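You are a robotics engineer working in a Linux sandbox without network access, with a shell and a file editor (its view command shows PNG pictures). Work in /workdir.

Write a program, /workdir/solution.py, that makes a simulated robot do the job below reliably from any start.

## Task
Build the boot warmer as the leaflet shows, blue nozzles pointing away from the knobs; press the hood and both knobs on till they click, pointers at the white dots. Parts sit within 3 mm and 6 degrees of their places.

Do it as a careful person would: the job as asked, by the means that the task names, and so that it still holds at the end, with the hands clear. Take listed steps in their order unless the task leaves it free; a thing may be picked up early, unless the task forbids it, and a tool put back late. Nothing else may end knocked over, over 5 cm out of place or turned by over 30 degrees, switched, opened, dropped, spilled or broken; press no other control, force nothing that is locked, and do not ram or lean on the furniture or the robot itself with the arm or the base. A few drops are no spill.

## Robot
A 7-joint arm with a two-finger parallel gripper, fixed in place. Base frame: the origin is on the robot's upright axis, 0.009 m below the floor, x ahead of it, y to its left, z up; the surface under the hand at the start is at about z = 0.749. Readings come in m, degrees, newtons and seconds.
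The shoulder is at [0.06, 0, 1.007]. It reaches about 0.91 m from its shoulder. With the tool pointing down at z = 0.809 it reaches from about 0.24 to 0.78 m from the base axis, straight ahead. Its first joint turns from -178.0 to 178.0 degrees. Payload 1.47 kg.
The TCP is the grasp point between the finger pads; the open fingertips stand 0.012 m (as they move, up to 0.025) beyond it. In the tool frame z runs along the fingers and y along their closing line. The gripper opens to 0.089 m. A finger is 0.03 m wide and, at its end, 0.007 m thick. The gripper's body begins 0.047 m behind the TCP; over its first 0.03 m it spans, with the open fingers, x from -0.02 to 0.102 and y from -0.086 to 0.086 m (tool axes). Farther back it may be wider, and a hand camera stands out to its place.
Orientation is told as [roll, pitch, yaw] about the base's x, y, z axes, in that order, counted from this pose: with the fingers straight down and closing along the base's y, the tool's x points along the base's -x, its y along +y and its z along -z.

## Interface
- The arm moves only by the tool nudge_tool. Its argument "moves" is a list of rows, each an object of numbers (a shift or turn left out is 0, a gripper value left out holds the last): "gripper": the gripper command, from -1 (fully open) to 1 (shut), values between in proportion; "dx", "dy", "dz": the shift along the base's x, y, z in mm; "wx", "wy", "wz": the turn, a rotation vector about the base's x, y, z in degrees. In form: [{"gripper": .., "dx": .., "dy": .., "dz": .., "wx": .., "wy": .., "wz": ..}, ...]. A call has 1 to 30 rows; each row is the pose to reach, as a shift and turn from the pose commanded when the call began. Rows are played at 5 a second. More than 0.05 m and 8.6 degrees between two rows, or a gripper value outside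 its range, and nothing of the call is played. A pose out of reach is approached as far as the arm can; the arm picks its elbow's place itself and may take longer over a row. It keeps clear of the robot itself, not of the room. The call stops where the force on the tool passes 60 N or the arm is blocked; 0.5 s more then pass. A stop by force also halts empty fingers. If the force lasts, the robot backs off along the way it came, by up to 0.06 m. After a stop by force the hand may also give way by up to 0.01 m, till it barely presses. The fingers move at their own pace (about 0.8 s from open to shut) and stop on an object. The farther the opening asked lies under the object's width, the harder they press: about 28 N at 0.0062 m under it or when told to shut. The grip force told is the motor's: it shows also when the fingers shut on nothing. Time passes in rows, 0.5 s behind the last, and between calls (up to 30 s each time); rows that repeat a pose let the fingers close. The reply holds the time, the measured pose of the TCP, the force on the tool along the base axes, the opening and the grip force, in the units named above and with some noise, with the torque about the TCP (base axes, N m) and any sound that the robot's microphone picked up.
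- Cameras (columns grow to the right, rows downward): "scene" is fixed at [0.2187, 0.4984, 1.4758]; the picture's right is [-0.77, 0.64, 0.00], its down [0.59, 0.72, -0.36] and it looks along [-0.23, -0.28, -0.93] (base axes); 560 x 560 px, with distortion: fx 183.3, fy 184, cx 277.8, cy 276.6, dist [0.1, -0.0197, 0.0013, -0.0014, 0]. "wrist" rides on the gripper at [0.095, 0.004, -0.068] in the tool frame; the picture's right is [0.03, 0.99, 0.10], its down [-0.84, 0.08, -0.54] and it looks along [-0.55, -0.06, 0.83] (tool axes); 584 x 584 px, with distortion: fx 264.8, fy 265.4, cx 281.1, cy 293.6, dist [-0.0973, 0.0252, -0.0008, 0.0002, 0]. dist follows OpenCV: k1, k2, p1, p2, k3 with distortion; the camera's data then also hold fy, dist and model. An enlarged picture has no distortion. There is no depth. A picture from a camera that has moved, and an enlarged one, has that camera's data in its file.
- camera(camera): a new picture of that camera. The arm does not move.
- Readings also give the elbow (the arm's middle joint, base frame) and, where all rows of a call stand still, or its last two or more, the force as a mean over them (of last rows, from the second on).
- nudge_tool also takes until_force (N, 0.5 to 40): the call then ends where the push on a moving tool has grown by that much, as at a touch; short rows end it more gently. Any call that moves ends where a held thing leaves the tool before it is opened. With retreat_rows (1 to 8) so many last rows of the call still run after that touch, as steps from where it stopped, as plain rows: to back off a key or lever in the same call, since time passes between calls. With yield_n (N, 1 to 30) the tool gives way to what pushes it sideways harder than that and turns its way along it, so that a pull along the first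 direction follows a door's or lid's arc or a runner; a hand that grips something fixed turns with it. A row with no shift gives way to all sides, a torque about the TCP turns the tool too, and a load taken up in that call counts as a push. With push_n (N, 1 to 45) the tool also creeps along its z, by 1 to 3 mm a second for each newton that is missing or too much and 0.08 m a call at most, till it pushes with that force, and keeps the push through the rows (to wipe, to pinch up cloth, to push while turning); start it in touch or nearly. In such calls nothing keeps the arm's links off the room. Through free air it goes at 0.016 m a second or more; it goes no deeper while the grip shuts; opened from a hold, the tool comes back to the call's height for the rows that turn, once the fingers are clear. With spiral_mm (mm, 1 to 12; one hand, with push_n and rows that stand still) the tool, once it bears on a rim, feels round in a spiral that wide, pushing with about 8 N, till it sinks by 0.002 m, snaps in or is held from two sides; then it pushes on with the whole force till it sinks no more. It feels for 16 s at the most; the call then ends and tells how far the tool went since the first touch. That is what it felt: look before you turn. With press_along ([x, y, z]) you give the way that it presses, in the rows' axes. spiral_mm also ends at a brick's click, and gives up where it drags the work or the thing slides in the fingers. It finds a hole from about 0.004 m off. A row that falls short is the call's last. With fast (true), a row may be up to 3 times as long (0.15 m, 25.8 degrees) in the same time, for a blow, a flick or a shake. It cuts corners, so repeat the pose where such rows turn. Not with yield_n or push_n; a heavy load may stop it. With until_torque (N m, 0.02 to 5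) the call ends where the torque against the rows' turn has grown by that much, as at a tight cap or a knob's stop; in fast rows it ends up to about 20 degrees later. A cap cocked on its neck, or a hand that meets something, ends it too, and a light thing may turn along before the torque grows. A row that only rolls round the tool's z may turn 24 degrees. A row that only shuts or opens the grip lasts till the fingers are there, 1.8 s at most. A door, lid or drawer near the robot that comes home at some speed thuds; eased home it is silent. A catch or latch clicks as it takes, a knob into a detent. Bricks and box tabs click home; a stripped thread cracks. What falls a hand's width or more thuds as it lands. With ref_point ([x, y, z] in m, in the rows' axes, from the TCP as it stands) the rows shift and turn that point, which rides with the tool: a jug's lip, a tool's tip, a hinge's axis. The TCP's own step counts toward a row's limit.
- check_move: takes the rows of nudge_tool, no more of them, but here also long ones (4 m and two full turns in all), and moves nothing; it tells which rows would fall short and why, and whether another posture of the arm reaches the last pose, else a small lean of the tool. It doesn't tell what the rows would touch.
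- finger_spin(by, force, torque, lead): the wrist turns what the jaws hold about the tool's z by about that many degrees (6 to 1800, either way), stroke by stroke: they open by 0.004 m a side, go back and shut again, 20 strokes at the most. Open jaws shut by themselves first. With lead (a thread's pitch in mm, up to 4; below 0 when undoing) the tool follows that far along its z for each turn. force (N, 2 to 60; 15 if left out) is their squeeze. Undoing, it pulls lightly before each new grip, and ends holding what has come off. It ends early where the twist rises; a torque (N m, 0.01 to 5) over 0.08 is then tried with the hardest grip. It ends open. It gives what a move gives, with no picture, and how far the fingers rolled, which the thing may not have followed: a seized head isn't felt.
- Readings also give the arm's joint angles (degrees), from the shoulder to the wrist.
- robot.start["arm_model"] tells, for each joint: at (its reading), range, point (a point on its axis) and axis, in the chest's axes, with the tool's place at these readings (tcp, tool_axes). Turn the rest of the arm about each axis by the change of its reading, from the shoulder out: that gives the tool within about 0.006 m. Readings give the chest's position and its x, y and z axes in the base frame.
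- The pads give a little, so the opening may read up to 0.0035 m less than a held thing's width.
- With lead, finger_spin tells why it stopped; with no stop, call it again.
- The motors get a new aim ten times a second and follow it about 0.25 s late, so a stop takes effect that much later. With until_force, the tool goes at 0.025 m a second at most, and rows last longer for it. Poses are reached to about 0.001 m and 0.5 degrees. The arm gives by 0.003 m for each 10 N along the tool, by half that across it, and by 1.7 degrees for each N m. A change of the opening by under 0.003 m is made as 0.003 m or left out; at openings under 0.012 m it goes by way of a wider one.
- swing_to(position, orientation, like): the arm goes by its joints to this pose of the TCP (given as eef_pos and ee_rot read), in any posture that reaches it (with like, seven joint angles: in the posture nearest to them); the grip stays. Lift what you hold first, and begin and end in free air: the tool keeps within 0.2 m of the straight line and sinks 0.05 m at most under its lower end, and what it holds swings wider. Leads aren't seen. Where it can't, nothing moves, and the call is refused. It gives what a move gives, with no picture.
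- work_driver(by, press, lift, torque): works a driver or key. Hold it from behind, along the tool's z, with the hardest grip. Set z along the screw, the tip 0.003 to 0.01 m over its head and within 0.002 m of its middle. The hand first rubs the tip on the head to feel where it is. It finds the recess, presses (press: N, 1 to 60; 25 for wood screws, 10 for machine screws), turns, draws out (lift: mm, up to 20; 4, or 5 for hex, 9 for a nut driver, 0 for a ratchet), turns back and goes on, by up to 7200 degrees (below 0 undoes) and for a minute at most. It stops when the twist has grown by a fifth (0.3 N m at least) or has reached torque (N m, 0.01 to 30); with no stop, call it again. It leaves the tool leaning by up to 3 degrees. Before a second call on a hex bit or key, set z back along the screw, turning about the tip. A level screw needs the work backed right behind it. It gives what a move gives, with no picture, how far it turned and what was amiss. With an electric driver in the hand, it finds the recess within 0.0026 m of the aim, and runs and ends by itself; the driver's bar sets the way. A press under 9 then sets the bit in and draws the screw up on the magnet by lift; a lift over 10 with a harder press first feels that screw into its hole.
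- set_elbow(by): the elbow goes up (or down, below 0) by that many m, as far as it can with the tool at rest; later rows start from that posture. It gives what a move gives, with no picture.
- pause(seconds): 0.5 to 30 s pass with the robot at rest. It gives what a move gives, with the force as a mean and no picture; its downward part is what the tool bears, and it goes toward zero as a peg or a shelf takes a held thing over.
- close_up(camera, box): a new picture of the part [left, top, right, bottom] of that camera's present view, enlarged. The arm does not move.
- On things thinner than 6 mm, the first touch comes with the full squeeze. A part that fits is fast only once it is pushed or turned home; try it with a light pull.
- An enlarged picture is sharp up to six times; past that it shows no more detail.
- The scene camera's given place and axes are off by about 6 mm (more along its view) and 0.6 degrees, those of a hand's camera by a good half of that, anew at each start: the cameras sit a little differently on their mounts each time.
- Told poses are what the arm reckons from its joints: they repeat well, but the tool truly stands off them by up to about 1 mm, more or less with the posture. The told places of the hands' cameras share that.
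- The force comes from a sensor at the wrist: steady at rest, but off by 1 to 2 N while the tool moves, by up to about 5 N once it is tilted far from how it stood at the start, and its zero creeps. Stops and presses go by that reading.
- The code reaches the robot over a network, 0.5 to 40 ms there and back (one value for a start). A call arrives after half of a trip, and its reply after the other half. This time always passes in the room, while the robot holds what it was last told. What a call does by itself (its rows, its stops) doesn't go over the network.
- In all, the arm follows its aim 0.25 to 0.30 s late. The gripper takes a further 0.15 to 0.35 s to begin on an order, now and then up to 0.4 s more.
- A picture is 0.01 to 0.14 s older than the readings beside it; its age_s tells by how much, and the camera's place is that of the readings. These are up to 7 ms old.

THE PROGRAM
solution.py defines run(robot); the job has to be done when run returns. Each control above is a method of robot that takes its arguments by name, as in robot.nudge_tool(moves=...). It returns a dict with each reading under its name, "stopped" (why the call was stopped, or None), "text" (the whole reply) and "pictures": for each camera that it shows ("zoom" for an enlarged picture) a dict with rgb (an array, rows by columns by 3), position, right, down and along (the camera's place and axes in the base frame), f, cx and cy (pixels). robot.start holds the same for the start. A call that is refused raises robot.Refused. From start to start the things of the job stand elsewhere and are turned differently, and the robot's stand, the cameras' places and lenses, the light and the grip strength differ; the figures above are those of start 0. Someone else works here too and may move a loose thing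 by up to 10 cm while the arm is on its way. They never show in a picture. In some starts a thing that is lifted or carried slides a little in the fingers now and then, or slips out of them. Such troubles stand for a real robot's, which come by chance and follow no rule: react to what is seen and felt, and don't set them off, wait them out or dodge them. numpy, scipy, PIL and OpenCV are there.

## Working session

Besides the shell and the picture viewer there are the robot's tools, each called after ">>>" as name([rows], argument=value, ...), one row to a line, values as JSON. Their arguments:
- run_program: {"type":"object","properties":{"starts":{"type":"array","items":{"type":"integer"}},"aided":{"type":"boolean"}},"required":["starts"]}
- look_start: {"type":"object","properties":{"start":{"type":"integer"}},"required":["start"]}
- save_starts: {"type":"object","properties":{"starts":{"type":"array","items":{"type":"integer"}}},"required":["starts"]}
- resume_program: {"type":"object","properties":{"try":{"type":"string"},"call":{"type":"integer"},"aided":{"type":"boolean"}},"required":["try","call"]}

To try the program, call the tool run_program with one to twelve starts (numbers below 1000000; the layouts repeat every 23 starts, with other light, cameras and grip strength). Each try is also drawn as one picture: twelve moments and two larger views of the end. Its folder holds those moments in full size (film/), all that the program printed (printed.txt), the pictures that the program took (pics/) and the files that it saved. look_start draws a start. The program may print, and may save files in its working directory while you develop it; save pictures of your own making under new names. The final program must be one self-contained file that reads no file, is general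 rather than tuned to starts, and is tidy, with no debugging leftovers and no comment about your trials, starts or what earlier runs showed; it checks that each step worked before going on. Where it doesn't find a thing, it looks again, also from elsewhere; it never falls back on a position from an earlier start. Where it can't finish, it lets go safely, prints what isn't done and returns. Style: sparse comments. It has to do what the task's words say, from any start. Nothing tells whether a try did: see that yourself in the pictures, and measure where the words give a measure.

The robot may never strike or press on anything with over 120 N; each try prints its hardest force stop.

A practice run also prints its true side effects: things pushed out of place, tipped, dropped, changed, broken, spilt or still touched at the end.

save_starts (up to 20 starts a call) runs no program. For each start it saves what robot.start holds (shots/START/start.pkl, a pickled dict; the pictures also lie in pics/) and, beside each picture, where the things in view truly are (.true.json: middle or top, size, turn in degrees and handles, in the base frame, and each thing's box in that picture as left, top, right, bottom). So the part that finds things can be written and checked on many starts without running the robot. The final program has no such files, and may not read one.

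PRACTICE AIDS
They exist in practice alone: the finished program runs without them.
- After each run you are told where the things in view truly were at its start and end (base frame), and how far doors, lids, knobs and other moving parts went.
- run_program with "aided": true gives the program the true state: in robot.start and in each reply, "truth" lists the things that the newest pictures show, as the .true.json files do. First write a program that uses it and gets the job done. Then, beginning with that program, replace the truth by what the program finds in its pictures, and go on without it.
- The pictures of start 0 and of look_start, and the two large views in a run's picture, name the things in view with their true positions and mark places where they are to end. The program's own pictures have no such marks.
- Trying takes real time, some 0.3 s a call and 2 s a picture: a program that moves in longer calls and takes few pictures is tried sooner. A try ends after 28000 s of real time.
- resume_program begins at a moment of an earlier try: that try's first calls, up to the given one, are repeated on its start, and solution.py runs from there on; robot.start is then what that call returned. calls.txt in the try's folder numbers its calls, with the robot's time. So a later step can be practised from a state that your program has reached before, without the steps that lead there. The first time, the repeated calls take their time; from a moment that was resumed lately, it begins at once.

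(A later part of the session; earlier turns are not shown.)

```bash
cd /workdir; cat src/a_geom.py src/b_kit.py src/d_arm.py
```

```text
"""Assembles the boot warmer.

The kit's parts are found by fitting their outlines to the pictures. Each one is picked with a
grip planned for reach and clearance, measured in the hand, seated by feel and checked by eye.
"""
import contextlib
import itertools

import cv2
import numpy as np
from scipy.spatial import ConvexHull, KDTree
from scipy.spatial.distance import cdist
from scipy.spatial.transform import Rotation

MM = 1e-3
UP = np.array([0.0, 0.0, 1.0])
DOWN_AXES = np.diag([-1.0, 1.0, -1.0])


# ---------------------------------------------------------------- geometry

def frame(origin=(0, 0, 0), axes=None):
    pose = np.eye(4)
    pose[:3, 3] = origin
    if axes is not None:
        pose[:3, :3] = axes
    return pose


def rotation(x=0.0, y=0.0, z=0.0):
    return cv2.Rodrigues(np.radians([x, y, z], dtype=float))[0]


def turn_between(start, end):
    return Rotation.from_matrix(end[:3, :3] @ start[:3, :3].T).as_rotvec(degrees=True)


def upright(origin, yaw=0.0):
    return frame(origin, rotation(z=yaw))


def offset(six):
    """Pose from a shift in mm and a turn in degrees."""
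    return frame(np.asarray(six[:3]) * MM, rotation(*six[3:6]))


def shifted(pose, by):
    return frame(pose[:3, 3] + by, pose[:3, :3])


def apply(pose, points):
    return np.asarray(points) @ pose[:3, :3].T + pose[:3, 3]


def unit(vectors):
    return vectors / (np.linalg.norm(vectors, axis=-1, keepdims=True) + 1e-12)


def wrap(angle):
    return (angle + 180.0) % 360.0 - 180.0


def heading(vector):
    return np.degrees(np.arctan2(vector[..., 1], vector[..., 0]))


def angle_between(a, b):
    return np.degrees(np.arccos(np.clip(unit(a) @ unit(b), -1, 1)))


def distance(a, b):
    return np.linalg.norm(a[:3, 3] - b[:3, 3])


def spaced(start, end, step):
    length = np.linalg.norm(np.subtract(end, start))
    return np.linspace(start, end, int(np.ceil(length / step)) + 1)


def grid(*axes):
    return np.stack(np.meshgrid(*axes, indexing='ij'), -1).reshape(-1, len(axes)).astype(float)


def spokes(count):
    angles = np.arange(count) * 2 * np.pi / count
    return np.c_[np.cos(angles), np.sin(angles), np.zeros(count)]


# ---------------------------------------------------------------- the kit (mm, before scaling)

def lathe(*profile):
    """Slices (centre, axis, radius, slope) of a body with this (radius, height) profile."""
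    slices = []
    for (r0, z0), (r1, z1) in zip(profile, profile[1:]):
        if z1 > z0:
            slope = (r1 - r0) / (z1 - z0)
            slices += [(0, 0, z, 0, 0, 1, r, slope) for r, z in spaced((r0, z0), (r1, z1), 2.0)]
    return slices


def elbow(radius, foot, knee, bend, angle, mouth):
    """Slices of a tube that rises, bends towards +y and runs on straight."""
    slices = lathe((radius, foot), (radius, knee))
    for a in np.radians(np.linspace(0, angle, 20)[1:]):
        centre = np.array([0, bend * (1 - np.cos(a)), knee + bend * np.sin(a)])
        axis = np.array([0, np.sin(a), np.cos(a)])
        slices.append((*centre, *axis, radius, 0))
    return slices + [(*(centre + axis * t), *axis, radius, 0) for t in np.linspace(0, mouth, 9)[1:]]


def circle(radius, z, x=0.0, y=0.0, axis=UP):
    across = spokes(int(np.clip(radius * 3, 16, 60))) @ np.array([(1, 0, 0), np.cross(axis, (1, 0, 0)), axis])
    return np.c_[across * radius + (x, y, z), np.cross(axis, across)]


def line(start, end, step):
    points = spaced(start, end, step)
    return np.c_[points, np.tile(unit(points[-1] - points[0]), (len(points), 1))]


class Shape:
    """A body of round slices and boxes, with the edges that show on it."""

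    def __init__(self, slices, edges, boxes=()):
        self.slices = slices = np.array(slices, float).reshape(-1, 8)
        self.centres, self.axes = slices[:, :3], slices[:, 3:6]
        self.radii, self.slopes = slices[:, 6], slices[:, 7]
        self.sides = np.cross(self.axes, (1, 0, 0))
        self.edges = np.vstack(edges)
        self.boxes = np.array(boxes, float).reshape(-1, 2, 3)

    def hides(self, points, eye, margin=-0.12):
        rays = eye - points
        level = (self.centres * self.axes).sum(1) - points @ self.axes.T
        t = level / (rays @ self.axes.T + 1e-9)
        miss = np.linalg.norm(points[:, None] + t[..., None] * rays[:, None] - self.centres, axis=2)
        hidden = ((t > 1e-3) & (t < 1) & (miss < self.radii + margin)).any(1)
        return hidden | boxes_hide(self.boxes, points, eye, margin)

    def outline(self, eye):
        """Points and tangents of the edges that can be seen from eye."""
        to_eye = eye - self.centres
        a, b = to_eye[:, 0], (to_eye * self.sides).sum(1)
        cosine = (self.radii + self.slopes * (to_eye * self.axes).sum(1)) / (np.hypot(a, b) + 1e-9)
        found = [self.edges]
        for sign in (1, -1):
            phi = np.arctan2(b, a) + sign * np.arccos(np.clip(cosine, -1, 1))
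            out = np.cos(phi)[:, None] * (1, 0, 0) + np.sin(phi)[:, None] * self.sides
            contour = np.c_[self.centres + out * self.radii[:, None], self.axes + out * self.slopes[:, None]]
            found.append(contour[abs(cosine) < 0.95])
        found = np.vstack(found)
        found = found[~self.hides(found[:, :3], eye)]
        return found[:, :3], found[:, 3:]


def boxes_hide(boxes, points, eye, margin):
    rays = (eye - points)[:, None] + 1e-12
    a = (boxes[:, 0] - margin - points[:, None]) / rays
    b = (boxes[:, 1] + margin - points[:, None]) / rays
    enter, leave = np.minimum(a, b).max(2), np.maximum(a, b).min(2)
    return ((enter < leave) & (leave > 1e-3) & (enter < 1)).any(1)


class Band:
    """A stretch of plain cylinder by which a part can be gripped."""

    def __init__(self, start, length, radius, bend=0.0, cost=0.0):
        self.start, self.length, self.radius, self.bend, self.cost = np.array(start), length, radius, bend, cost

    def pose(self, size):
        return frame(self.start * size, rotation(x=-self.bend))


class Kind:
    """A sort of part: its shape, where it can be gripped and how it sits."""

    def __init__(self, name, colour, profile, edges, band, sunk, entry, extra=(), keyed=False, clicks=False):
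        self.name = name
        self.colour = colour
        self.shape = Shape(lathe(*profile) + list(extra), edges)
        self.radius = max(r for r, _ in profile)
        self.bands = [Band((0, 0, band[0]), band[1] - band[0], self.radius)]
        self.sunk = sunk      # how deep it stands in its socket; below 0, how far it may slide home by itself
        self.entry = entry    # height of its foot where it meets its seat
        self.keyed = keyed    # its +y has to point along the base's +y
        self.clicks = clicks
        shape = self.shape
        rings = np.r_[0:len(shape.radii):2, -1]
        self.skin = np.vstack(
            [circle(shape.radii[i], shape.centres[i, 2], 0, shape.centres[i, 1], shape.axes[i])[::2, :3] for i in rings]
            + [shape.centres[[0, -1]]])
        self.height = self.skin[:, 2].max()
        self.middle = np.array([0, 0, self.height / 2])
        inner = np.linspace(0, len(shape.radii) - 1, 11).astype(int)[1:-1]
        self.core = shape.centres[inner] + 0.5 * shape.radii[inner, None] * spokes(9)[np.arange(9) * 4 % 9]


def make_knob(name, colour):
    profile = [(14.75, 0), (14.75, 16.4), (13.25, 17.9)]
    pointer = [line((x, 2.5, 18), (x, 12.5, 18), 1.0) for x in (-1.4, 1.4)]
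    return Kind(name, colour, profile, [circle(*p) for p in profile] + pointer, (0, 16.4), 0, 12, keyed=True, clicks=True)


def make_boot():
    tube = elbow(17.35, 26, 26, 26, 70, 20)
    _, y, z, *axis = tube[-1][:6]
    edges = [circle(19, 0), circle(19, 26)] + [circle(r, z, 0, y, np.array(axis)) for r in (14.6, 17.35)]
    boot = Kind('boot nozzle', 'blue or black', [(19, 0), (19, 26)], edges, (0, 26), -10, 18, extra=tube, keyed=True)
    boot.bands.append(Band(tube[-9][:3], 20, 17.35, bend=70, cost=2.5))
    return boot


def circles(*pairs):
    return [circle(*pair) for pair in pairs]


FILTER = Kind('air filter', 'grey or yellow', [(19, 0), (19.9, 1), (19.9, 35), (19, 36)],
              circles((19.9, 1), (19.9, 32), (19.9, 35)), (1, 35), 13, 13)
HOOD = Kind('filter hood', 'grey', [(27.9, 0), (27.9, 40), (25.95, 42)],
            circles((24.5, 0), (27.9, 0), (27.9, 40), (25.95, 42)), (0, 40), 0, 36, clicks=True)
CARTRIDGE = Kind('scent cartridge', 'green', [(11.92, 0), (11.92, 36), (9.95, 38)],
                 circles((11.92, 0), (11.92, 36), (9.95, 38)), (0, 36), 15, 15)
TIMER = make_knob('timer knob', 'grey')
HEAT = make_knob('heat knob', 'red')
KNOBS = (TIMER, HEAT)
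PIPE = Kind('air pipe', 'grey', [(19, 0), (19, 75), (14.6, 75), (14.6, 91.5), (13.1, 93)],
            circles((15, 0), (19, 0), (19, 75), (14.6, 91.5), (11.38, 93)), (0, 75), 0, 18)
GLOVE = Kind('glove nozzle', 'orange', [(18.92, 0), (18.92, 24), (12.15, 73), (7.95, 81)],
             circles((18.92, 0), (18.92, 24), (7.95, 81)), (0, 24), 0, 18)
BOOT = make_boot()

DECK = 56.0
PIPE_STEP = 75.0
SPIGOTS = (-105, -35, 35, 105)

# The leaflet's steps; each is a list of (kind, seat on the base).
STEPS = [
    [(FILTER, (-105, -42, DECK))],
    [(HOOD, (-105, -42, DECK))],
    [(CARTRIDGE, (-28, -42, DECK))],
    [(TIMER, (48, -42, DECK)), (HEAT, (113, -42, DECK))],
    [(PIPE, (x, 42, DECK)) for x in SPIGOTS],
    [(GLOVE, (x, 42, DECK + PIPE_STEP)) for x in SPIGOTS[1:3]],
    [(PIPE, (x, 42, DECK + PIPE_STEP)) for x in SPIGOTS[::3]],
    [(BOOT, (x, 42, DECK + 2 * PIPE_STEP)) for x in SPIGOTS[::3]],
]
SEATS = [seat for step in STEPS for seat in step]

# Round things on the deck: x, y, outer radius, top.
BOSSES = [(x, 42, 14.6, 74) for x in SPIGOTS] + [(-105, -42, 24, 68), (-28, -42, 16, 70), (48, -42, 3, 68), (113, -42, 3, 68)]


def assembly(seats=(), casing=False):
    """The shape of the base with these seats filled; the casing's rounded edges only serve to find it."""
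    edges = [circle(11.35, 74, x, 42) for x in SPIGOTS]
    edges += [circle(14.85, 56, -105, -42), circle(20.55, 65.8, -105, -42), circle(12.5, 69.3, -28, -42)]
    for x in (48, 113):
        edges += [circle(11.9, 56.3, x, -42), circle(3.03, 56.45, x, -20), circle(3.03, 66.6, x, -42)]
    if casing:
        corners = np.array([(-1, -1), (1, -1), (1, 1), (-1, 1)]) * (147.8, 82.8)
        edges += [line((*a, z), (*b, z), 5.0)[2:-2] for a, b in zip(corners, np.roll(corners, 1, 0)) for z in (1.5, 53.4)]
    edges += [kind.shape.edges + np.r_[place, np.zeros(3)] for kind, place in seats]
    slices = [(x, y, z, 0, 0, 1, r, 1e3) for x, y, r, top in BOSSES[6:] for z in range(57, top - 2)]
    slices += [kind.shape.slices + np.r_[place, np.zeros(5)] for kind, place in seats]
    return Shape(np.vstack(slices), edges, [[(-147.8, -82.8, 1.5), (147.8, 82.8, 53.4)]])


BASE = assembly(casing=True)
RED_DISC = np.array([113, -42, DECK])
BASE_SKIN = np.vstack(
    [grid(np.linspace(-150, 150, 39), np.linspace(-85, 85, 23), [DECK]),
     grid(np.linspace(-150, 150, 39), [-85, 85], [8, 24, 40]), grid([-150, 150], np.linspace(-85, 85, 23), [8, 24, 40])]
    + [spokes(16) * r + (x, y, z) for x, y, r, top in BOSSES for z in (top - 6, top)])


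def on_leaflet(across, up):
    """A point of the leaning sheet, from fractions of its width and height."""
    return np.stack([(across - 0.5) * 408, up * 144, 3 + up * 249], -1)


def make_leaflet():
    rules = [(0, 0, 1, 0), (0, 1, 1, 1), (0, 0, 0, 1), (1, 0, 1, 1), (0.26, 0.03, 0.26, 0.9), (0.5, 0.32, 0.5, 0.9),
             (0.74, 0.32, 0.74, 0.9), (0.02, 0.32, 0.98, 0.32), (0.02, 0.61, 0.98, 0.61)]
    panel = [(0.657, 0.04, 0.943, 0.04), (0.657, 0.267, 0.943, 0.267), (0.657, 0.04, 0.657, 0.267), (0.943, 0.04, 0.943, 0.267)]
    return Shape([], [line(on_leaflet(*r[:2]), on_leaflet(*r[2:]), step) for group, step in ((rules, 16), (panel, 6)) for r in group])


LEAFLET = make_leaflet()
LEAFLET_FACE = on_leaflet(*grid(np.linspace(0, 1, 30), np.linspace(0, 1, 22)).T)
LEAFLET_SKIN = np.vstack([LEAFLET_FACE * 1.04 - (0, 10, 0), LEAFLET_FACE[::3] * (1.04, -0.6, 1.04) + (0, 236, 0)])


# ---------------------------------------------------------------- the arm

FULL_OPENING = 0.0888
FINGER_PLAY = 0.011     # opening beyond a part's width, to take it or let it go
PAD_LENGTH = 0.038
PAD_HALF_WIDTH = 0.015
PALM = 0.047
MAST = np.array([-0.10, 0.17, 0.0])     # the post on the robot's own stand
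BESIDE_MAST = 98.0                      # how far the first joint may turn towards it


class Trouble(Exception):
    """A step went wrong; the job goes on after a fresh look."""


class NoWay(Trouble):
    pass


def fingertip(opening):
    """How far the fingertips stand beyond the TCP; they swing forward as they close."""
    return np.sqrt(0.055 ** 2 - (opening / 2 - 0.009) ** 2) - 0.030


def hand_boxes(opening, closed=None):
    """Boxes round the +y half of the hand, for all openings from this one down to closed."""
    closed = opening if closed is None else closed
    inner, a = closed / 2 / MM, opening / 2 / MM
    tip = fingertip(closed) / MM
    knuckle = 54 + 0.75 * a
    return MM * np.array([
        [(-15.5, inner, tip - 42), (15.5, a + 7, tip)],
        [(-9, inner + 2, tip - 44), (9, a + 14, tip - 10)],
        [(-14, inner + 4, tip - 54), (14, a + 23, tip - 42)],
        [(-14, min(inner + 4, 17), tip - 68), (14, a + 35, tip - 54)],
        [(-8, 20, -90), (8, knuckle, -33 - 0.45 * inner)],
        [(-24, 0, -80), (24, 53, -47)],
        [(-38, 0, -200), (38, 55, -80)],
        [(-58, 0, -126), (-30, 30, -80)],
        [(70, 0, -104), (122, 24, -60)],
        [(30, 0, -132), (80, 12, -88)]])


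def box_distance(boxes, points):
    outside = np.maximum(boxes[:, 0] - points[:, None], points[:, None] - boxes[:, 1])
    return np.linalg.norm(np.maximum(outside, 0), axis=2) + np.minimum(outside.max(2), 0)


def box_corners(boxes):
    """Corners of each box and of its mirror image in y."""
    pick = grid((0, 1), (0, 1), (0, 1)).astype(bool)
    corners = np.where(pick, boxes[:, None, 1], boxes[:, None, 0])
    return np.concatenate([corners, corners * (1, -1, 1)])


def tool_axes(facing, lean=0.0):
    """Fingers down and the camera looking towards facing; the fingers lean that way too."""
    return rotation(z=facing) @ rotation(y=-lean) @ DOWN_AXES


class Kinematics:
    def __init__(self, start):
        model = start['arm_model']
        chest = frame(start['chest position'], np.transpose(start['chest axes']))
        self.zero = np.array(model['at'])
        self.limits = np.array(model['range']) + (8, -8)
        self.limits[3, 0] = 38
        self.points = apply(chest, model['point'])
        self.axes = unit(np.array(model['axis']) @ chest[:3, :3].T)
        self.tool = chest @ frame(model['tcp'], np.transpose(model['tool_axes']))
        self.shoulder = self.points[1]

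    def polar(self, points):
        flat = (points - self.shoulder)[..., :2]
        return np.linalg.norm(flat, axis=-1), heading(flat)

    def point_at(self, radius, bearing, z):
        return np.r_[self.shoulder[:2], z] + radius * rotation(z=bearing)[:, 0]

    def forward(self, joints):
        """Tool poses, joint points and joint axes for rows of joint angles."""
        chain = np.tile(np.eye(4), (len(joints), 1, 1))
        link = chain.copy()
        points, axes = [], []
        for point, axis, angle in zip(self.points, self.axes, np.radians(joints - self.zero).T):
            points.append(chain[:, :3, :3] @ point + chain[:, :3, 3])
            axes.append(chain[:, :3, :3] @ axis)
            link[:, :3, :3] = Rotation.from_rotvec(angle[:, None] * axis).as_matrix()
            link[:, :3, 3] = point - link[:, :3, :3] @ point
            chain = chain @ link
        return chain @ self.tool, np.stack(points, 1), np.stack(axes, 1)

    def solve(self, poses):
        """Elbow-up joint angles for the poses, and how awkward they are (inf: out of reach)."""
        poses = np.reshape(poses, (-1, 4, 4))
        _, bearing = self.polar(poses[:, :3, 3] - 0.25 * poses[:, :3, 2])
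        joints = np.tile([0.0, 5, 0, 115, 0, 60, 0], (len(poses), 1))
        joints[:, 0] = bearing
        joints[:, 6] = wrap(bearing - heading(poses[:, :3, 1]) - 90)
        freedom = np.tile([1, 1, 0.03, 1, 1, 1, 1], (len(poses), 1))
        miss = np.ones(len(poses))
        for _ in range(30):
            busy = miss > 1e-4
            if not busy.any():
                break
            now, points, axes = self.forward(joints[busy])
            turn = Rotation.from_matrix(poses[busy, :3, :3] @ now[:, :3, :3].transpose(0, 2, 1)).as_rotvec()
            error = np.c_[poses[busy, :3, 3] - now[:, :3, 3], 0.3 * turn]
            miss[busy] = np.linalg.norm(error, axis=1)
            slope = np.concatenate([np.cross(axes, now[:, None, :3, 3] - points), 0.3 * axes], 2)
            weighted = slope * freedom[busy, :, None]
            normal = slope.transpose(0, 2, 1) @ weighted + 2e-5 * np.eye(6)
            step = np.degrees(weighted @ np.linalg.solve(normal, error[..., None]))[..., 0]
            joints[busy] += step / np.maximum(1, abs(step).max(1, keepdims=True) / 25)
            freedom[joints[:, 0] > BESIDE_MAST, :3] = (0, 1, 1)
            joints[:, 0] = np.minimum(joints[:, 0], BESIDE_MAST)
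            joints[:, 3] = np.maximum(joints[:, 3], 30)
        joints[:, 6] = wrap(joints[:, 6])
        spare = np.minimum(joints - self.limits[:, 0], self.limits[:, 1] - joints).min(1)
        strain = (np.maximum(0, 1 - spare / 20) + np.maximum(0, abs(joints[:, 4]) - 45) / 45
                  + (1 - joints[:, 5] / 15).clip(0, 1) / 2 + np.maximum(0, bearing - BESIDE_MAST + 6) / 5)
        return joints, np.where((miss < 1e-3) & (spare > 0) & (abs(joints[:, [2, 4]]) < (50, 115)).all(1), strain, np.inf)

    def reachable(self, poses):
        return [(pose, joints) for pose, joints, strain in zip(poses, *self.solve(poses)) if np.isfinite(strain)]


class Arm:
    """Motion, gripper and readings."""

    def __init__(self, robot):
        self.robot = robot
        self.kin = Kinematics(robot.start)
        self.holding = False
        self.clicked = False
        self.pops = 0           # how often a catch was heard to come open
        self.opening = FULL_OPENING
        self.read(robot.start)

    def read(self, reply):
        self.tool = frame(reply['eef_pos'], Rotation.from_euler('xyz', reply['ee_rot'], degrees=True).as_matrix() @ DOWN_AXES)
        self.joints = np.array(reply['joint angles'])
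        self.force = np.array(reply.get('mean force', reply['force']))
        before, self.opening = self.opening, reply['opening']
        self.stopped = reply['stopped']
        heard = str(reply.get('heard'))
        self.clicked = 'snap' in heard or 'click' in heard or (self.clicked and 'pop' not in heard)
        self.pops += 'pop' in heard
        if self.holding and (self.opening < 0.012 or 'left the tool' in reply['text']):
            self.set_opening(before + FINGER_PLAY)
            self.rest()
            raise Trouble('the part slipped out of the fingers')
        if self.holding and abs(self.opening - before) > 0.0015:
            raise Trouble('the part shifted in the fingers')

    def row(self, pose):
        values = np.r_[(pose[:3, 3] - self.tool[:3, 3]) / MM, turn_between(self.tool, pose)]
        return dict(zip(('dx', 'dy', 'dz', 'wx', 'wy', 'wz'), values.tolist()))

    def shift(self, by):
        self.nudge([self.row(shifted(self.tool, by))])

    def nudge(self, rows, **options):
        self.read(self.robot.nudge_tool(moves=rows, **options))

    def follow(self, poses, step=0.045, **options):
        """Goes through the poses on straight lines; False if it was stopped."""
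        path = [self.tool]
        for pose in poses:
            start, turn = path[-1], turn_between(path[-1], pose)
            count = int(max(distance(start, pose) / step, np.linalg.norm(turn) / 7.8)) + 1
            path += [frame(start[:3, 3] + t * (pose - start)[:3, 3], rotation(*turn * t) @ start[:3, :3])
                     for t in np.arange(1, count + 1) / count]
        path = path[1:]
        while path:
            leg = list(itertools.takewhile(lambda p: np.linalg.norm(turn_between(self.tool, p)) < 120, path[:30]))
            self.nudge([self.row(pose) for pose in leg], **options)
            if self.stopped or distance(self.tool, leg[-1]) > 0.012:
                return False
            path = path[len(leg):]
        return True

    def move(self, pose, step=0.03, **options):
        for _ in range(3):
            self.follow([pose], step, **options)
            if self.stopped:
                raise Trouble('the arm was stopped')
            if distance(self.tool, pose) < 0.002 and np.linalg.norm(turn_between(self.tool, pose)) < 1:
                return
        raise Trouble('the arm did not get there')

    def settle(self, pose, point=(0, 0, 0), tolerance=0.25 * MM):
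        """Trims the pose until this point of the tool stands where it would in that pose."""
        for _ in range(4):
            error = apply(pose, point) - apply(self.tool, point)
            if np.linalg.norm(error[:2]) < tolerance and abs(error[2]) < 3 * tolerance:
                return
            self.shift(error)

    def press(self, idle, depth, most, enough):
        """Pushes straight down step by step, giving way sideways, till enough(push) or a limit; then eases off.

        idle is the force reading without contact. Returns the last push.
        """
        aim, floor = self.tool[:3, 3], self.tool[2, 3] - depth
        push = self.force - idle
        for _ in range(50):
            if enough(push[2]) or np.linalg.norm(push) > most or self.tool[2, 3] < floor:
                break
            step = np.r_[0.25 * push[:2], -min(most / 15, 1.8)] * MM
            self.shift(step)
            if self.stopped:
                return most
            aim, push = aim + step, self.force - idle
        self.nudge([self.row(shifted(self.tool, (self.tool[:3, 3] - aim) * share)) for share in (0.3, 0.6, 1)])
        return push[2]

    def swing(self, joints):
        pose = self.kin.forward(joints[None])[0][0]
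        angles = Rotation.from_matrix(pose[:3, :3] @ DOWN_AXES).as_euler('xyz', degrees=True)
        try:
            self.read(self.robot.swing_to(position=pose[:3, 3].tolist(), orientation=angles.tolist(), like=joints.tolist()))
        except self.robot.Refused:
            self.follow(self.kin.forward(spaced(self.joints, joints, 12)[1:])[0])

    def rest(self):
        self.nudge([{'dz': 0}] * 2)

    def set_opening(self, opening):
        self.holding = False
        if abs(opening - self.opening) > 0.0015:
            self.nudge([{'gripper': float(np.clip(1 - 2 * opening / FULL_OPENING, -1, 1))}])


class HandCamera:
    def __init__(self, robot, arm):
        picture = robot.start['pictures']['wrist']
        self.robot, self.arm = robot, arm
        self.lens = Lens(picture)
        self.mount = np.linalg.inv(arm.tool) @ camera_pose(picture)
        self.error = np.eye(4)
        self.warmth = 0.7

    def look(self, points=None):
        """A new view: the whole picture, or enlarged round these points."""
        if points is None:
            picture = self.robot.camera(camera='wrist')['pictures']['wrist']
        else:
            pixels = self.lens.project(apply(np.linalg.inv(self.arm.tool @ self.mount @ self.error), points))
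            half = np.clip(np.ptp(pixels, axis=0).max() / 2 + 20, 50, self.lens.size.min() / 2 - 2)
            middle = np.clip((pixels.min(0) + pixels.max(0)) / 2, half, self.lens.size - half)
            box = np.r_[middle - half, middle + half].astype(int).tolist()
            picture = self.robot.close_up(camera='wrist', box=box)['pictures']['zoom']
        return View(picture, self.error, apply(self.arm.tool, box_corners(hand_boxes(self.arm.opening)[:6])), self.warmth)

    def aimed_at(self, target, facing, lean, distance):
        """The tool pose from which the target shows just clear of the fingers."""
        axes = tool_axes(facing, lean)
        return frame(target - axes @ apply(self.mount, (0, -0.15 * distance, distance)), axes)
```

```bash
cd /workdir; cat src/e_plan.py
```

```text
# ---------------------------------------------------------------- planning

TABLE_GUESS = 0.745
OVER_PARTS = 0.12       # nothing loose stands this high
AMPLE = 0.025           # room enough for a quick move
LIFT = 0.03             # how far a part is raised before it is carried
HOVER = 0.028           # from a held part's foot to its seat while both are measured
STAND_OFF = 0.06        # from a grip to where the hand looks at the part
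TILTS = (*range(-165, -60, 15), *range(-60, 61, 10), *range(75, 181, 15))
STEEP = 0.45            # the fingers always point down by at least this much
NO_GRIP_YET = 9.0       # the cost of a push after which the part still can't be gripped
NO_LOAD = np.zeros((0, 3))
SPINS = np.array([upright((0, 0, 0), angle) for angle in range(0, 360, 15)])


class Bench:
    """What is known of the table and of the things on it."""

    def __init__(self, kin):
        self.kin = kin
        self.base = None
        self.scale = 1.0
        self.leaflet = None
        self.level = TABLE_GUESS
        self.footings = []      # where things have stood; the table spans at least these
        self.loose = []
        self.filled = []

    def on_base(self, local):
        return apply(sized(self.base, self.scale), local)

    def seat_pose(self, seat):
        return frame(self.on_base(seat[1]), self.base[:3, :3])

    def seated(self, seat):
        return Part(seat[0], self.seat_pose(seat), self.scale)

    def parts(self):
        return self.loose + [self.seated(seat) for seat in self.filled]

    def has_room_for(self, part):
        """False for a supposed part that coincides with another one or with a socket of the base."""
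        x, y, z = apply(np.linalg.inv(sized(self.base, self.scale)), part.middle)
        sunk = any(np.hypot(x - bx, y - by) < radius - 3 and z < top for bx, by, radius, top in BOSSES)
        return not sunk and not any(part.overlaps(other) for other in self.loose)

    def places(self, step, near, far, sweep):
        """A grid on the table, within these distances from the shoulder and this angle from the base."""
        places = disc(far, step) + np.r_[self.kin.shoulder[:2], self.level]
        radius, bearing = self.kin.polar(places)
        return places[(radius > near) & (abs(wrap(bearing - self.kin.polar(self.base[:3, 3])[1])) < sweep)]

    def obstacles(self, but=None):
        points = [0.09 * spokes(24) + self.kin.point_at(0, 0, self.level + z) for z in np.arange(0, 0.36, 0.03)]
        points += [0.04 * spokes(12) + MAST + z * UP for z in self.level + np.arange(0, 0.8, 0.03)]
        if self.base is not None:
            points.append(self.on_base(BASE_SKIN))
        if self.leaflet is not None:
            points.append(apply(self.leaflet, LEAFLET_SKIN))
        return np.vstack(points + [part.skin for part in self.parts() if part is not but])

    def clearance(self, poses, joints, boxes, but=None, load=NO_LOAD):
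        """The room, up to 3 cm, that hand, forearm and load (points in the tool's frame) have at each pose."""
        points = self.obstacles(but).astype(np.float32)
        tall = points[points[:, 2] > self.level + 0.06][::5]
        boxes = (boxes + np.array([[-3 * MM], [3 * MM]]) * (np.arange(len(boxes)) > 1)[:, None, None]).astype(np.float32)
        low, high = boxes.min((0, 1)) - 0.03, boxes.max((0, 1)) + 0.03
        room = lowest(poses, boxes, load) - self.level
        tree = KDTree(points) if len(load) else None
        for i, (pose, links) in enumerate(zip(poses.astype(np.float32), self.kin.forward(joints)[1])):
            local = (points - pose[:3, 3]) @ pose[:3, :3]
            local[:, 1] = abs(local[:, 1])
            local = local[local[:, 2] < high[2]]
            hand = box_distance(boxes, local[((local > low) & (local < high)).all(1)])
            limb = np.vstack([spaced(links[3], links[5], 0.06), apply(pose, [(0, 0, -0.22), (0, 0, -0.3)])])
            room[i] = min(room[i], hand.min(initial=0.03), cdist(limb, tall).min() - 0.07)
            if tree:
                room[i] = min(room[i], tree.query(apply(pose, load), distance_upper_bound=0.04)[0].min() - 4 * MM)
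        return room

    def rate(self, poses, boxes, but=None):
        """What it costs to work at each pose; inf where it can't be done."""
        costs = np.where(poses[:, 2, 2] < -STEEP, 0.0, np.inf)
        for stage, share in ((poses, 0.6), (backed_off(poses), 0.2), (frame(STAND_OFF * UP) @ poses, 0.2)):
            some = np.flatnonzero(np.isfinite(costs))
            joints, strain = self.kin.solve(stage[some])
            costs[some] += share * strain
            some, joints = some[np.isfinite(strain)], joints[np.isfinite(strain)]
            if len(some):
                room = self.clearance(stage[some], joints, boxes, but)
                costs[some] += np.where(room > 1.5 * MM, share * 7 * MM / np.maximum(room, MM), np.inf)
        return costs

    def route(self, start, joints, goal, boxes, load):
        """The lowest clear way: the poses that lead up, the joint angles of the sweep, and the poses that lead down."""
        spans = {(0, 1): 0, (0, 0.6): 0.12, (0.46, 0.6): 0.14, (0, 0.48): 0.16, (0, 0.38): 0.19}
        options = sorted(itertools.product(np.arange(OVER_PARTS, 0.46, 0.035), spans), key=lambda option: option[0] + spans[option[1]])
        margins = (0.012, 0.003) if len(load) else (AMPLE, 0.012, 0.003)
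        for margin, (height, span) in itertools.product(margins, options):
            rising = self.ascent(start, height, span, margin, boxes, load)
            falling = rising and self.ascent(goal, height, span, margin, boxes, load)
            if falling:
                (up, first), (down, last) = rising, falling
                first[6] = joints[6] + wrap(first[6] - joints[6])
                sweep = spaced(first, last, 2)
                poses = self.kin.forward(sweep)[0]
                high = lowest(poses, boxes, load).min() > self.level + OVER_PARTS - 0.015
                if high and self.clearance(poses, sweep, boxes, load=load).min() > margin:
                    return up, sweep, down[::-1]
        raise NoWay('there is no clear way')

    def swing_room(self, first, last, boxes):
        """The room that a swing by the joints has; none where it dips or bulges so far that the robot picks another way."""
        sweep = spaced(first, last, 2)
        poses = self.kin.forward(sweep)[0]
        track = poses[:, :3, 3] - poses[0, :3, 3]
        dip = min(track[-1, 2], 0) - track[:, 2].min()
        bulge = np.linalg.norm(np.cross(track, unit(track[-1])), axis=1).max()
        return self.clearance(poses, sweep, boxes).min() if dip < 0.035 and bulge < 0.16 else 0

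    def lowered(self, path, ends, boxes, load):
        """The path brought as far down as ample room allows, so that a load has not far to fall; ends lie before and behind it."""
        heights = lowest(path, boxes, load)
        floor = np.full(len(path), self.level + LIFT)
        for i, end in zip((0, -1), ends):
            floor[i] = heights[i] - (path[i] - end)[2, 3] * (np.linalg.norm((path[i] - end)[:2, 3]) < 0.003)
        need, free = heights.copy(), np.flatnonzero(heights > floor)
        while len(free):
            lower = np.maximum(need[free] - 0.015, floor[free])
            poses = np.array([shifted(path[i], (z - heights[i]) * UP) for i, z in zip(free, lower)])
            joints, strain = self.kin.solve(poses)
            clear = np.isfinite(strain) & (self.clearance(poses, joints, boxes, load=load) > 0.02)
            need[free[clear]] = lower[clear]
            free = free[clear & (lower > floor[free])]
        need = np.minimum(np.maximum.accumulate(need), np.maximum.accumulate(need[::-1])[::-1])
        need = (need - 0.8 * cdist(path[:, :2, 3], path[:, :2, 3])).max(1)
        return [shifted(pose, min(by, 0) * UP) for pose, by in zip(path, need - heights)]

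    def ascent(self, end, height, span, margin, boxes, load):
        """Poses that lift the hand above this height and into this span of radii, and the last joint angles; or None."""
        radius, bearing = self.kin.polar(end[:3, 3])
        rise = max(self.level + height - lowest(end[None], boxes, load)[0], 0)
        tops = [frame(self.kin.point_at(np.clip(radius, *span) + step, bearing, end[2, 3] + rise), end[:3, :3])
                for step in (0, -0.02, 0.03, -0.05, 0.07, -0.09, -0.14, -0.2)]
        if distance(tops[0], end) < MM:
            return [end], self.kin.solve(end)[0][0]
        corners = [corner for corner, _ in self.kin.reachable([shifted(end, rise * share * UP) for share in (1, 0.7, 0.4)])]
        for top, joints in self.kin.reachable(tops)[:1]:
            for corner in corners + [end]:
                points = np.r_[spaced(end[:3, 3], corner[:3, 3], 0.012), spaced(corner[:3, 3], top[:3, 3], 0.012)]
                poses = np.array([frame(point, end[:3, :3]) for point in points])
                room = self.clearance(poses, np.tile(joints, (len(poses), 1)), boxes, load=load)
                if room.min() > min(room[0] - 2 * MM, margin):
                    return [corner] * bool(min(distance(corner, end), distance(corner, top)) > 0.005) + [top], joints
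        return None

    def from_edge(self, points):
        """How far, at least, the points lie within the table's edge."""
        sides = ConvexHull(np.array(self.footings)[:, :2]).equations
        return -(points[..., :2] @ sides[:, :2].T + sides[:, 2]).max(-1)

    def inland(self, start, goal, boxes, load):
        """Where a load is best raised: on a clear, level line from start, far from the table's edge and near its goal."""
        shifts = spokes(20)[:, None] * np.arange(0.02, 0.27, 0.02)[:, None]
        poses = np.array([shifted(start, by) for by in np.vstack(shifts)])
        joints, strain = self.kin.solve(poses)
        clear = (strain < 1) & (self.clearance(poses, joints, boxes, load=load) > 0.016)
        poses = np.r_[start[None], poses[np.logical_and.accumulate(clear.reshape(len(shifts), -1), 1).ravel()]]
        ends = poses[:, :3, 3]
        way = cdist(ends[:, :2], [start[:2, 3], goal[:2, 3]]) @ (0.15, 0.1)
        return poses[np.argmax(np.minimum(self.from_edge(ends), 0.18) - way)]

    def room_at(self, spots, but):
        """How much bare table there is round each spot."""
        return cdist(spots[:, :2], self.obstacles(but)[::4, :2]).min(1) * (self.from_edge(spots) > -0.02)

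    def free_spots(self, part):
        """Bare places within easy reach, roomiest first."""
        spots = self.places(0.015, 0.36, 0.7, 70)
        room = self.room_at(spots, part)
        spots, room = spots[room > 0.05], room[room > 0.05]
        radius, bearing = self.kin.polar(spots)
        merit = (np.minimum(room, 0.13) - 0.05 * np.linalg.norm(spots - part.middle, axis=1) - 0.3 * abs(radius - 0.55)
                 - 0.002 * np.maximum(0, bearing - BESIDE_MAST + 33) + 0.4 * np.minimum(self.from_edge(spots), 0.08))
        return [spots[i] for i in peaks(spots, merit, 0.1, 4)]


def lowest(poses, boxes, load):
    return (np.r_[box_corners(boxes).reshape(-1, 3), load] @ poses[:, 2, :3].T + poses[:, 2, 3]).min(0)


def width_of(part):
    return 2 * part.kind.radius * part.scale * MM


def working_boxes(part):
    return hand_boxes(width_of(part) + FINGER_PLAY, width_of(part))


def backed_off(poses):
    return poses @ frame((0, 0, -STAND_OFF))


def holds_on(part, band, floor):
    """Yields (cost, hold, spin): the tool stands at band.pose @ SPINS[spin] @ hold in the part's frame.

    The fingers stay clear of what the part rests on, and above floor in the part's own frame.
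    """
    size = part.scale * MM
    tip = fingertip(width_of(part))
    corners = box_corners(working_boxes(part)[:2]).reshape(-1, 3)
    spun = band.pose(size) @ SPINS
    skins = [apply(np.linalg.inv(pose), part.kind.skin[::2] * size) for pose in spun]
    ground = part.skin[:, 2].min()
    for tilt in TILTS:
        axes = tool_axes(0, tilt)
        places = grid(np.arange(-30, 31, 2), [0], np.arange(-30, band.length + 36)) * MM
        local = (np.arange(0, band.length * size, MM)[:, None] * UP - places[:, None]) @ axes
        bite = tip - local[..., 2]
        touching = (abs(local[..., 0]) < PAD_HALF_WIDTH - 3 * MM) & (bite > MM) & (bite < PAD_LENGTH)
        places, local, bite, touching = (a[touching.sum(1) >= 5] for a in (places, local, bite, touching))
        aside = (local[..., 0] * touching).sum(1) / touching.sum(1)
        cost = (band.cost + (9 / touching.sum(1)) ** 2 + 2 * (aside / PAD_HALF_WIDTH) ** 2
                + (5 * MM / (bite * touching).max(1)) ** 2 + min(abs(tilt) / 45, 1.5) ** 2 * (1 + 2 * part.kind.clicks))
        x, _, z = (places @ axes).T
        for spin in np.flatnonzero((part.pose @ spun)[:, 2, :3] @ axes[:, 2] < -STEEP):
            pose, skin = spun[spin], skins[spin] @ axes
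            room = np.minimum(*(places @ up[:3] + (corners @ axes.T @ up[:3]).min() + up[3] - under
                                for up, under in ((pose[2], floor), ((part.pose @ pose)[2], ground))))
            bulge = skin[abs(skin[:, 1]) > band.radius * size + 0.2 * MM]
            pinched = ((abs(bulge[:, 0] - x[:, None]) < PAD_HALF_WIDTH + 2 * MM) & (bulge[:, 2] - z[:, None] < tip + 2 * MM)).any(1)
            fits = np.flatnonzero((room > 2.5 * MM) & (z - skin[:, 2].min() < PALM - 3 * MM) & ~pinched)
            for i in {fits[np.argmin(cost[fits] + 2 * MM / room[fits] - shy * room[fits])] for shy in (4, 120) if len(fits)}:
                yield cost[i], frame(places[i], axes), spin


def grips_on(part, floor):
    """Each grip's cost, the tool's pose in the part's frame, and that pose without its spin."""
    return [(cost, band.pose(part.scale * MM) @ SPINS[spin] @ hold, hold)
            for band in part.kind.bands for cost, hold, spin in holds_on(part, band, floor)]


class Way:
    """Poses to which a part may be brought, best first; floor is how far down the part the fingers may reach."""

    def __init__(self, goals, floor, keyed, final=False):
        self.goals, self.floor, self.keyed, self.final = goals, floor, keyed, final


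def ways(bench, part, seat):
    """Yields the way to the seat, if there is one, then those to places where the part can be gripped anew."""
    def laid(spot, yaw, tip, lift):
        axes = rotation(z=bench.kin.polar(spot)[1] + yaw) @ rotation(y=tip)
        return shifted(resting(kind, axes, part.scale), spot + lift)

    kind, goal = part.kind, bench.seat_pose(seat) if seat else bench.base
    lifts = np.outer((0, 5, 10), MM * UP)
    if seat:
        goals = [shifted(goal, lift) for lift in lifts] if kind.sunk < 0 else [goal]
        yield Way(goals, kind.sunk * part.scale * MM, kind.keyed, final=True)
    spots, bent = bench.free_spots(part), kind is BOOT
    if not spots:
        return
    turns = np.array(sorted(range(-180, 180, 30), key=abs))
    yaws = turns + heading(goal[:3, 0]) - bench.kin.polar(goal[:3, 3])[1] if bent else [0]
    yield Way([laid(spot, yaw, 0, 0) for spot in spots for yaw in yaws], 0, bent)
    attitudes = [(yaw, tip) for tip in (15, 30) for yaw in turns] if kind in KNOBS else [(yaw, 0) for yaw in yaws]
    yield Way([laid(spot, *attitude, lift) for lift in lifts for attitude in attitudes for spot in spots], -10 * MM, bent)
    for tip in ([-92 * np.sign(part.pose[2, 0])] if bent else [90, 180]):
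        places = [(spot, turn, tip) for spot in spots for turn in (turns if tip < 180 else [0])]
        sample = Part(kind, laid(*places[0], 0), part.scale)
        grips = np.array([grip for _, grip, _ in grips_on(sample, -10 * MM if tip < 180 else -1)])
        grips = grips[(sample.pose @ grips)[:, 2, 2] > -0.9]
        grips = grips[::len(grips) // 30 + 1]
        costs = np.array([bench.rate(laid(*place, 0) @ grips, working_boxes(part), part).min() for place in places])
        yield Way([laid(*places[i], lift) for i in np.argsort(costs) if costs[i] < np.inf for lift in lifts], -1, bent)


def best_way(bench, part, seat, plan, awkward):
    """The most direct way whose plan costs less than awkward, or else the cheapest; with that plan."""
    least, best = np.inf, (None, None)
    for way in ways(bench, part, seat):
        cost, found = plan(way)
        if cost < least - 1:
            least, best = cost, (way, found)
        if least < (awkward if way.final and not part.restaged else np.inf):
            break
    return best


def plan_grip(bench, part, way):
    """The cost and the grip for the way's first goal that the part can be brought to; (inf, None) if none."""
    boxes = working_boxes(part)
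    options = grips_on(part, way.floor)
    if not options:
        return np.inf, None
    costs, grips, holds = map(np.array, zip(*options))
    costs = costs + bench.rate(part.pose @ grips, boxes, part)
    costs, grips, holds = (a[np.isfinite(costs)] for a in (costs, grips, holds))
    if not len(costs):
        return np.inf, None
    if way.keyed:
        puts, which = grips[:, None], np.arange(len(grips))
    else:
        holds, which = np.unique(holds, axis=0, return_inverse=True)
        puts = SPINS @ holds[:, None]
    for goal in way.goals:
        total = costs + bench.rate(goal @ puts.reshape(-1, 4, 4), boxes, part).reshape(len(puts), -1).min(1)[which.ravel()]
        if np.isfinite(total).any():
            return total.min(), grips[total.argmin()]
    return np.inf, None


def plan_end(bench, part, grip, way):
    """The cost and the part's pose for the way's first goal that this grip allows; (inf, None) if none."""
    for goal in way.goals:
        ends = goal @ (SPINS[:1] if way.keyed else SPINS)
        costs = bench.rate(ends @ grip, working_boxes(part), part)
        if np.isfinite(costs).any():
            return costs.min(), ends[costs.argmin()]
    return np.inf, None


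def plan_shove(bench, part):
    """The cost, start and stroke of the best push with shut fingers towards a place where the part can be gripped."""
    grips = np.array([grip for _, grip, _ in grips_on(part, -1)]).reshape(-1, 4, 4)
    grips = grips[::len(grips) // 40 + 1]
    others = bench.obstacles(part)
    others = others[(others[:, 2] < part.skin[:, 2].max()) & (others[:, 2] > part.skin[:, 2].min() + 3 * MM)]
    options = []
    for way in spokes(24) @ bench.base[:3, :3].T:
        starts, costs = pushing_poses(bench, part, way)
        for step in range(1, 21):
            by = way * step * 0.01
            moved = Part(part.kind, shifted(part.pose, by), part.scale)
            if moved.holds(others).any() or not len(starts):
                break
            if step % 2 == 0:
                costs = np.maximum(costs, bench.rate(frame(by) @ starts, hand_boxes(0), part))
                starts, costs = starts[np.isfinite(costs)], costs[np.isfinite(costs)]
            if step % 4 == 0 and len(starts) and bench.from_edge(moved.middle) > 0:
                after = bench.rate(moved.pose @ grips, working_boxes(part), part).min(initial=NO_GRIP_YET)
                room = min(cdist(moved.skin[::9], others).min(), 0.04)
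                options.append((after + 0.3 * costs.min() + 0.08 * step + 30 * (0.04 - room), starts[costs.argmin()], by))
    return min(options, key=lambda option: option[0], default=(np.inf, None, None))


def pushing_poses(bench, part, way):
    """The best few poses in which the shut fingers stand just behind the part, and their costs."""
    boxes, skin, poses = hand_boxes(0), part.skin[::5], []
    centre = skin.mean(0)
    outward = rotation(z=bench.kin.polar(centre)[1])
    leans = [outward @ rotation(x=x, y=y) @ outward.T for x, y in ((0, 0), (0, -25), (0, -50), (0, 20), (25, 0), (-25, 0))]
    for z, turn, lean in itertools.product((skin[:, 2].min() + 0.005, centre[2]), range(0, 360, 45), leans):
        pose = frame(centre, lean @ tool_axes(heading(way) + turn)) @ frame(-fingertip(0) * UP)
        pose = shifted(pose, (z - lowest(pose[None], boxes, NO_LOAD)[0]) * UP)
        for _ in range(20):
            local = apply(np.linalg.inv(pose), skin)
            gap = box_distance(boxes, np.c_[local[:, 0], abs(local[:, 1]), local[:, 2]]).min()
            if gap > 4 * MM and (centre - apply(pose, fingertip(0) * UP)) @ way > 0.015:
                poses.append(pose)
                break
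            pose = shifted(pose, -way * 0.004)
    poses = np.reshape([shifted(pose, aside * np.cross(UP, way)) for aside in (0, 0.008, -0.008) for pose in poses], (-1, 4, 4))
    costs = bench.rate(poses, boxes) + 3 * (1 + poses[:, 2, 2]) + 50 * (lowest(poses, boxes, NO_LOAD) - skin[:, 2].min())
    costs[len(costs) // 3:] += 1
    best = [i for i in np.argsort(costs)[:10] if costs[i] < np.inf]
    return poses[best], costs[best]
```

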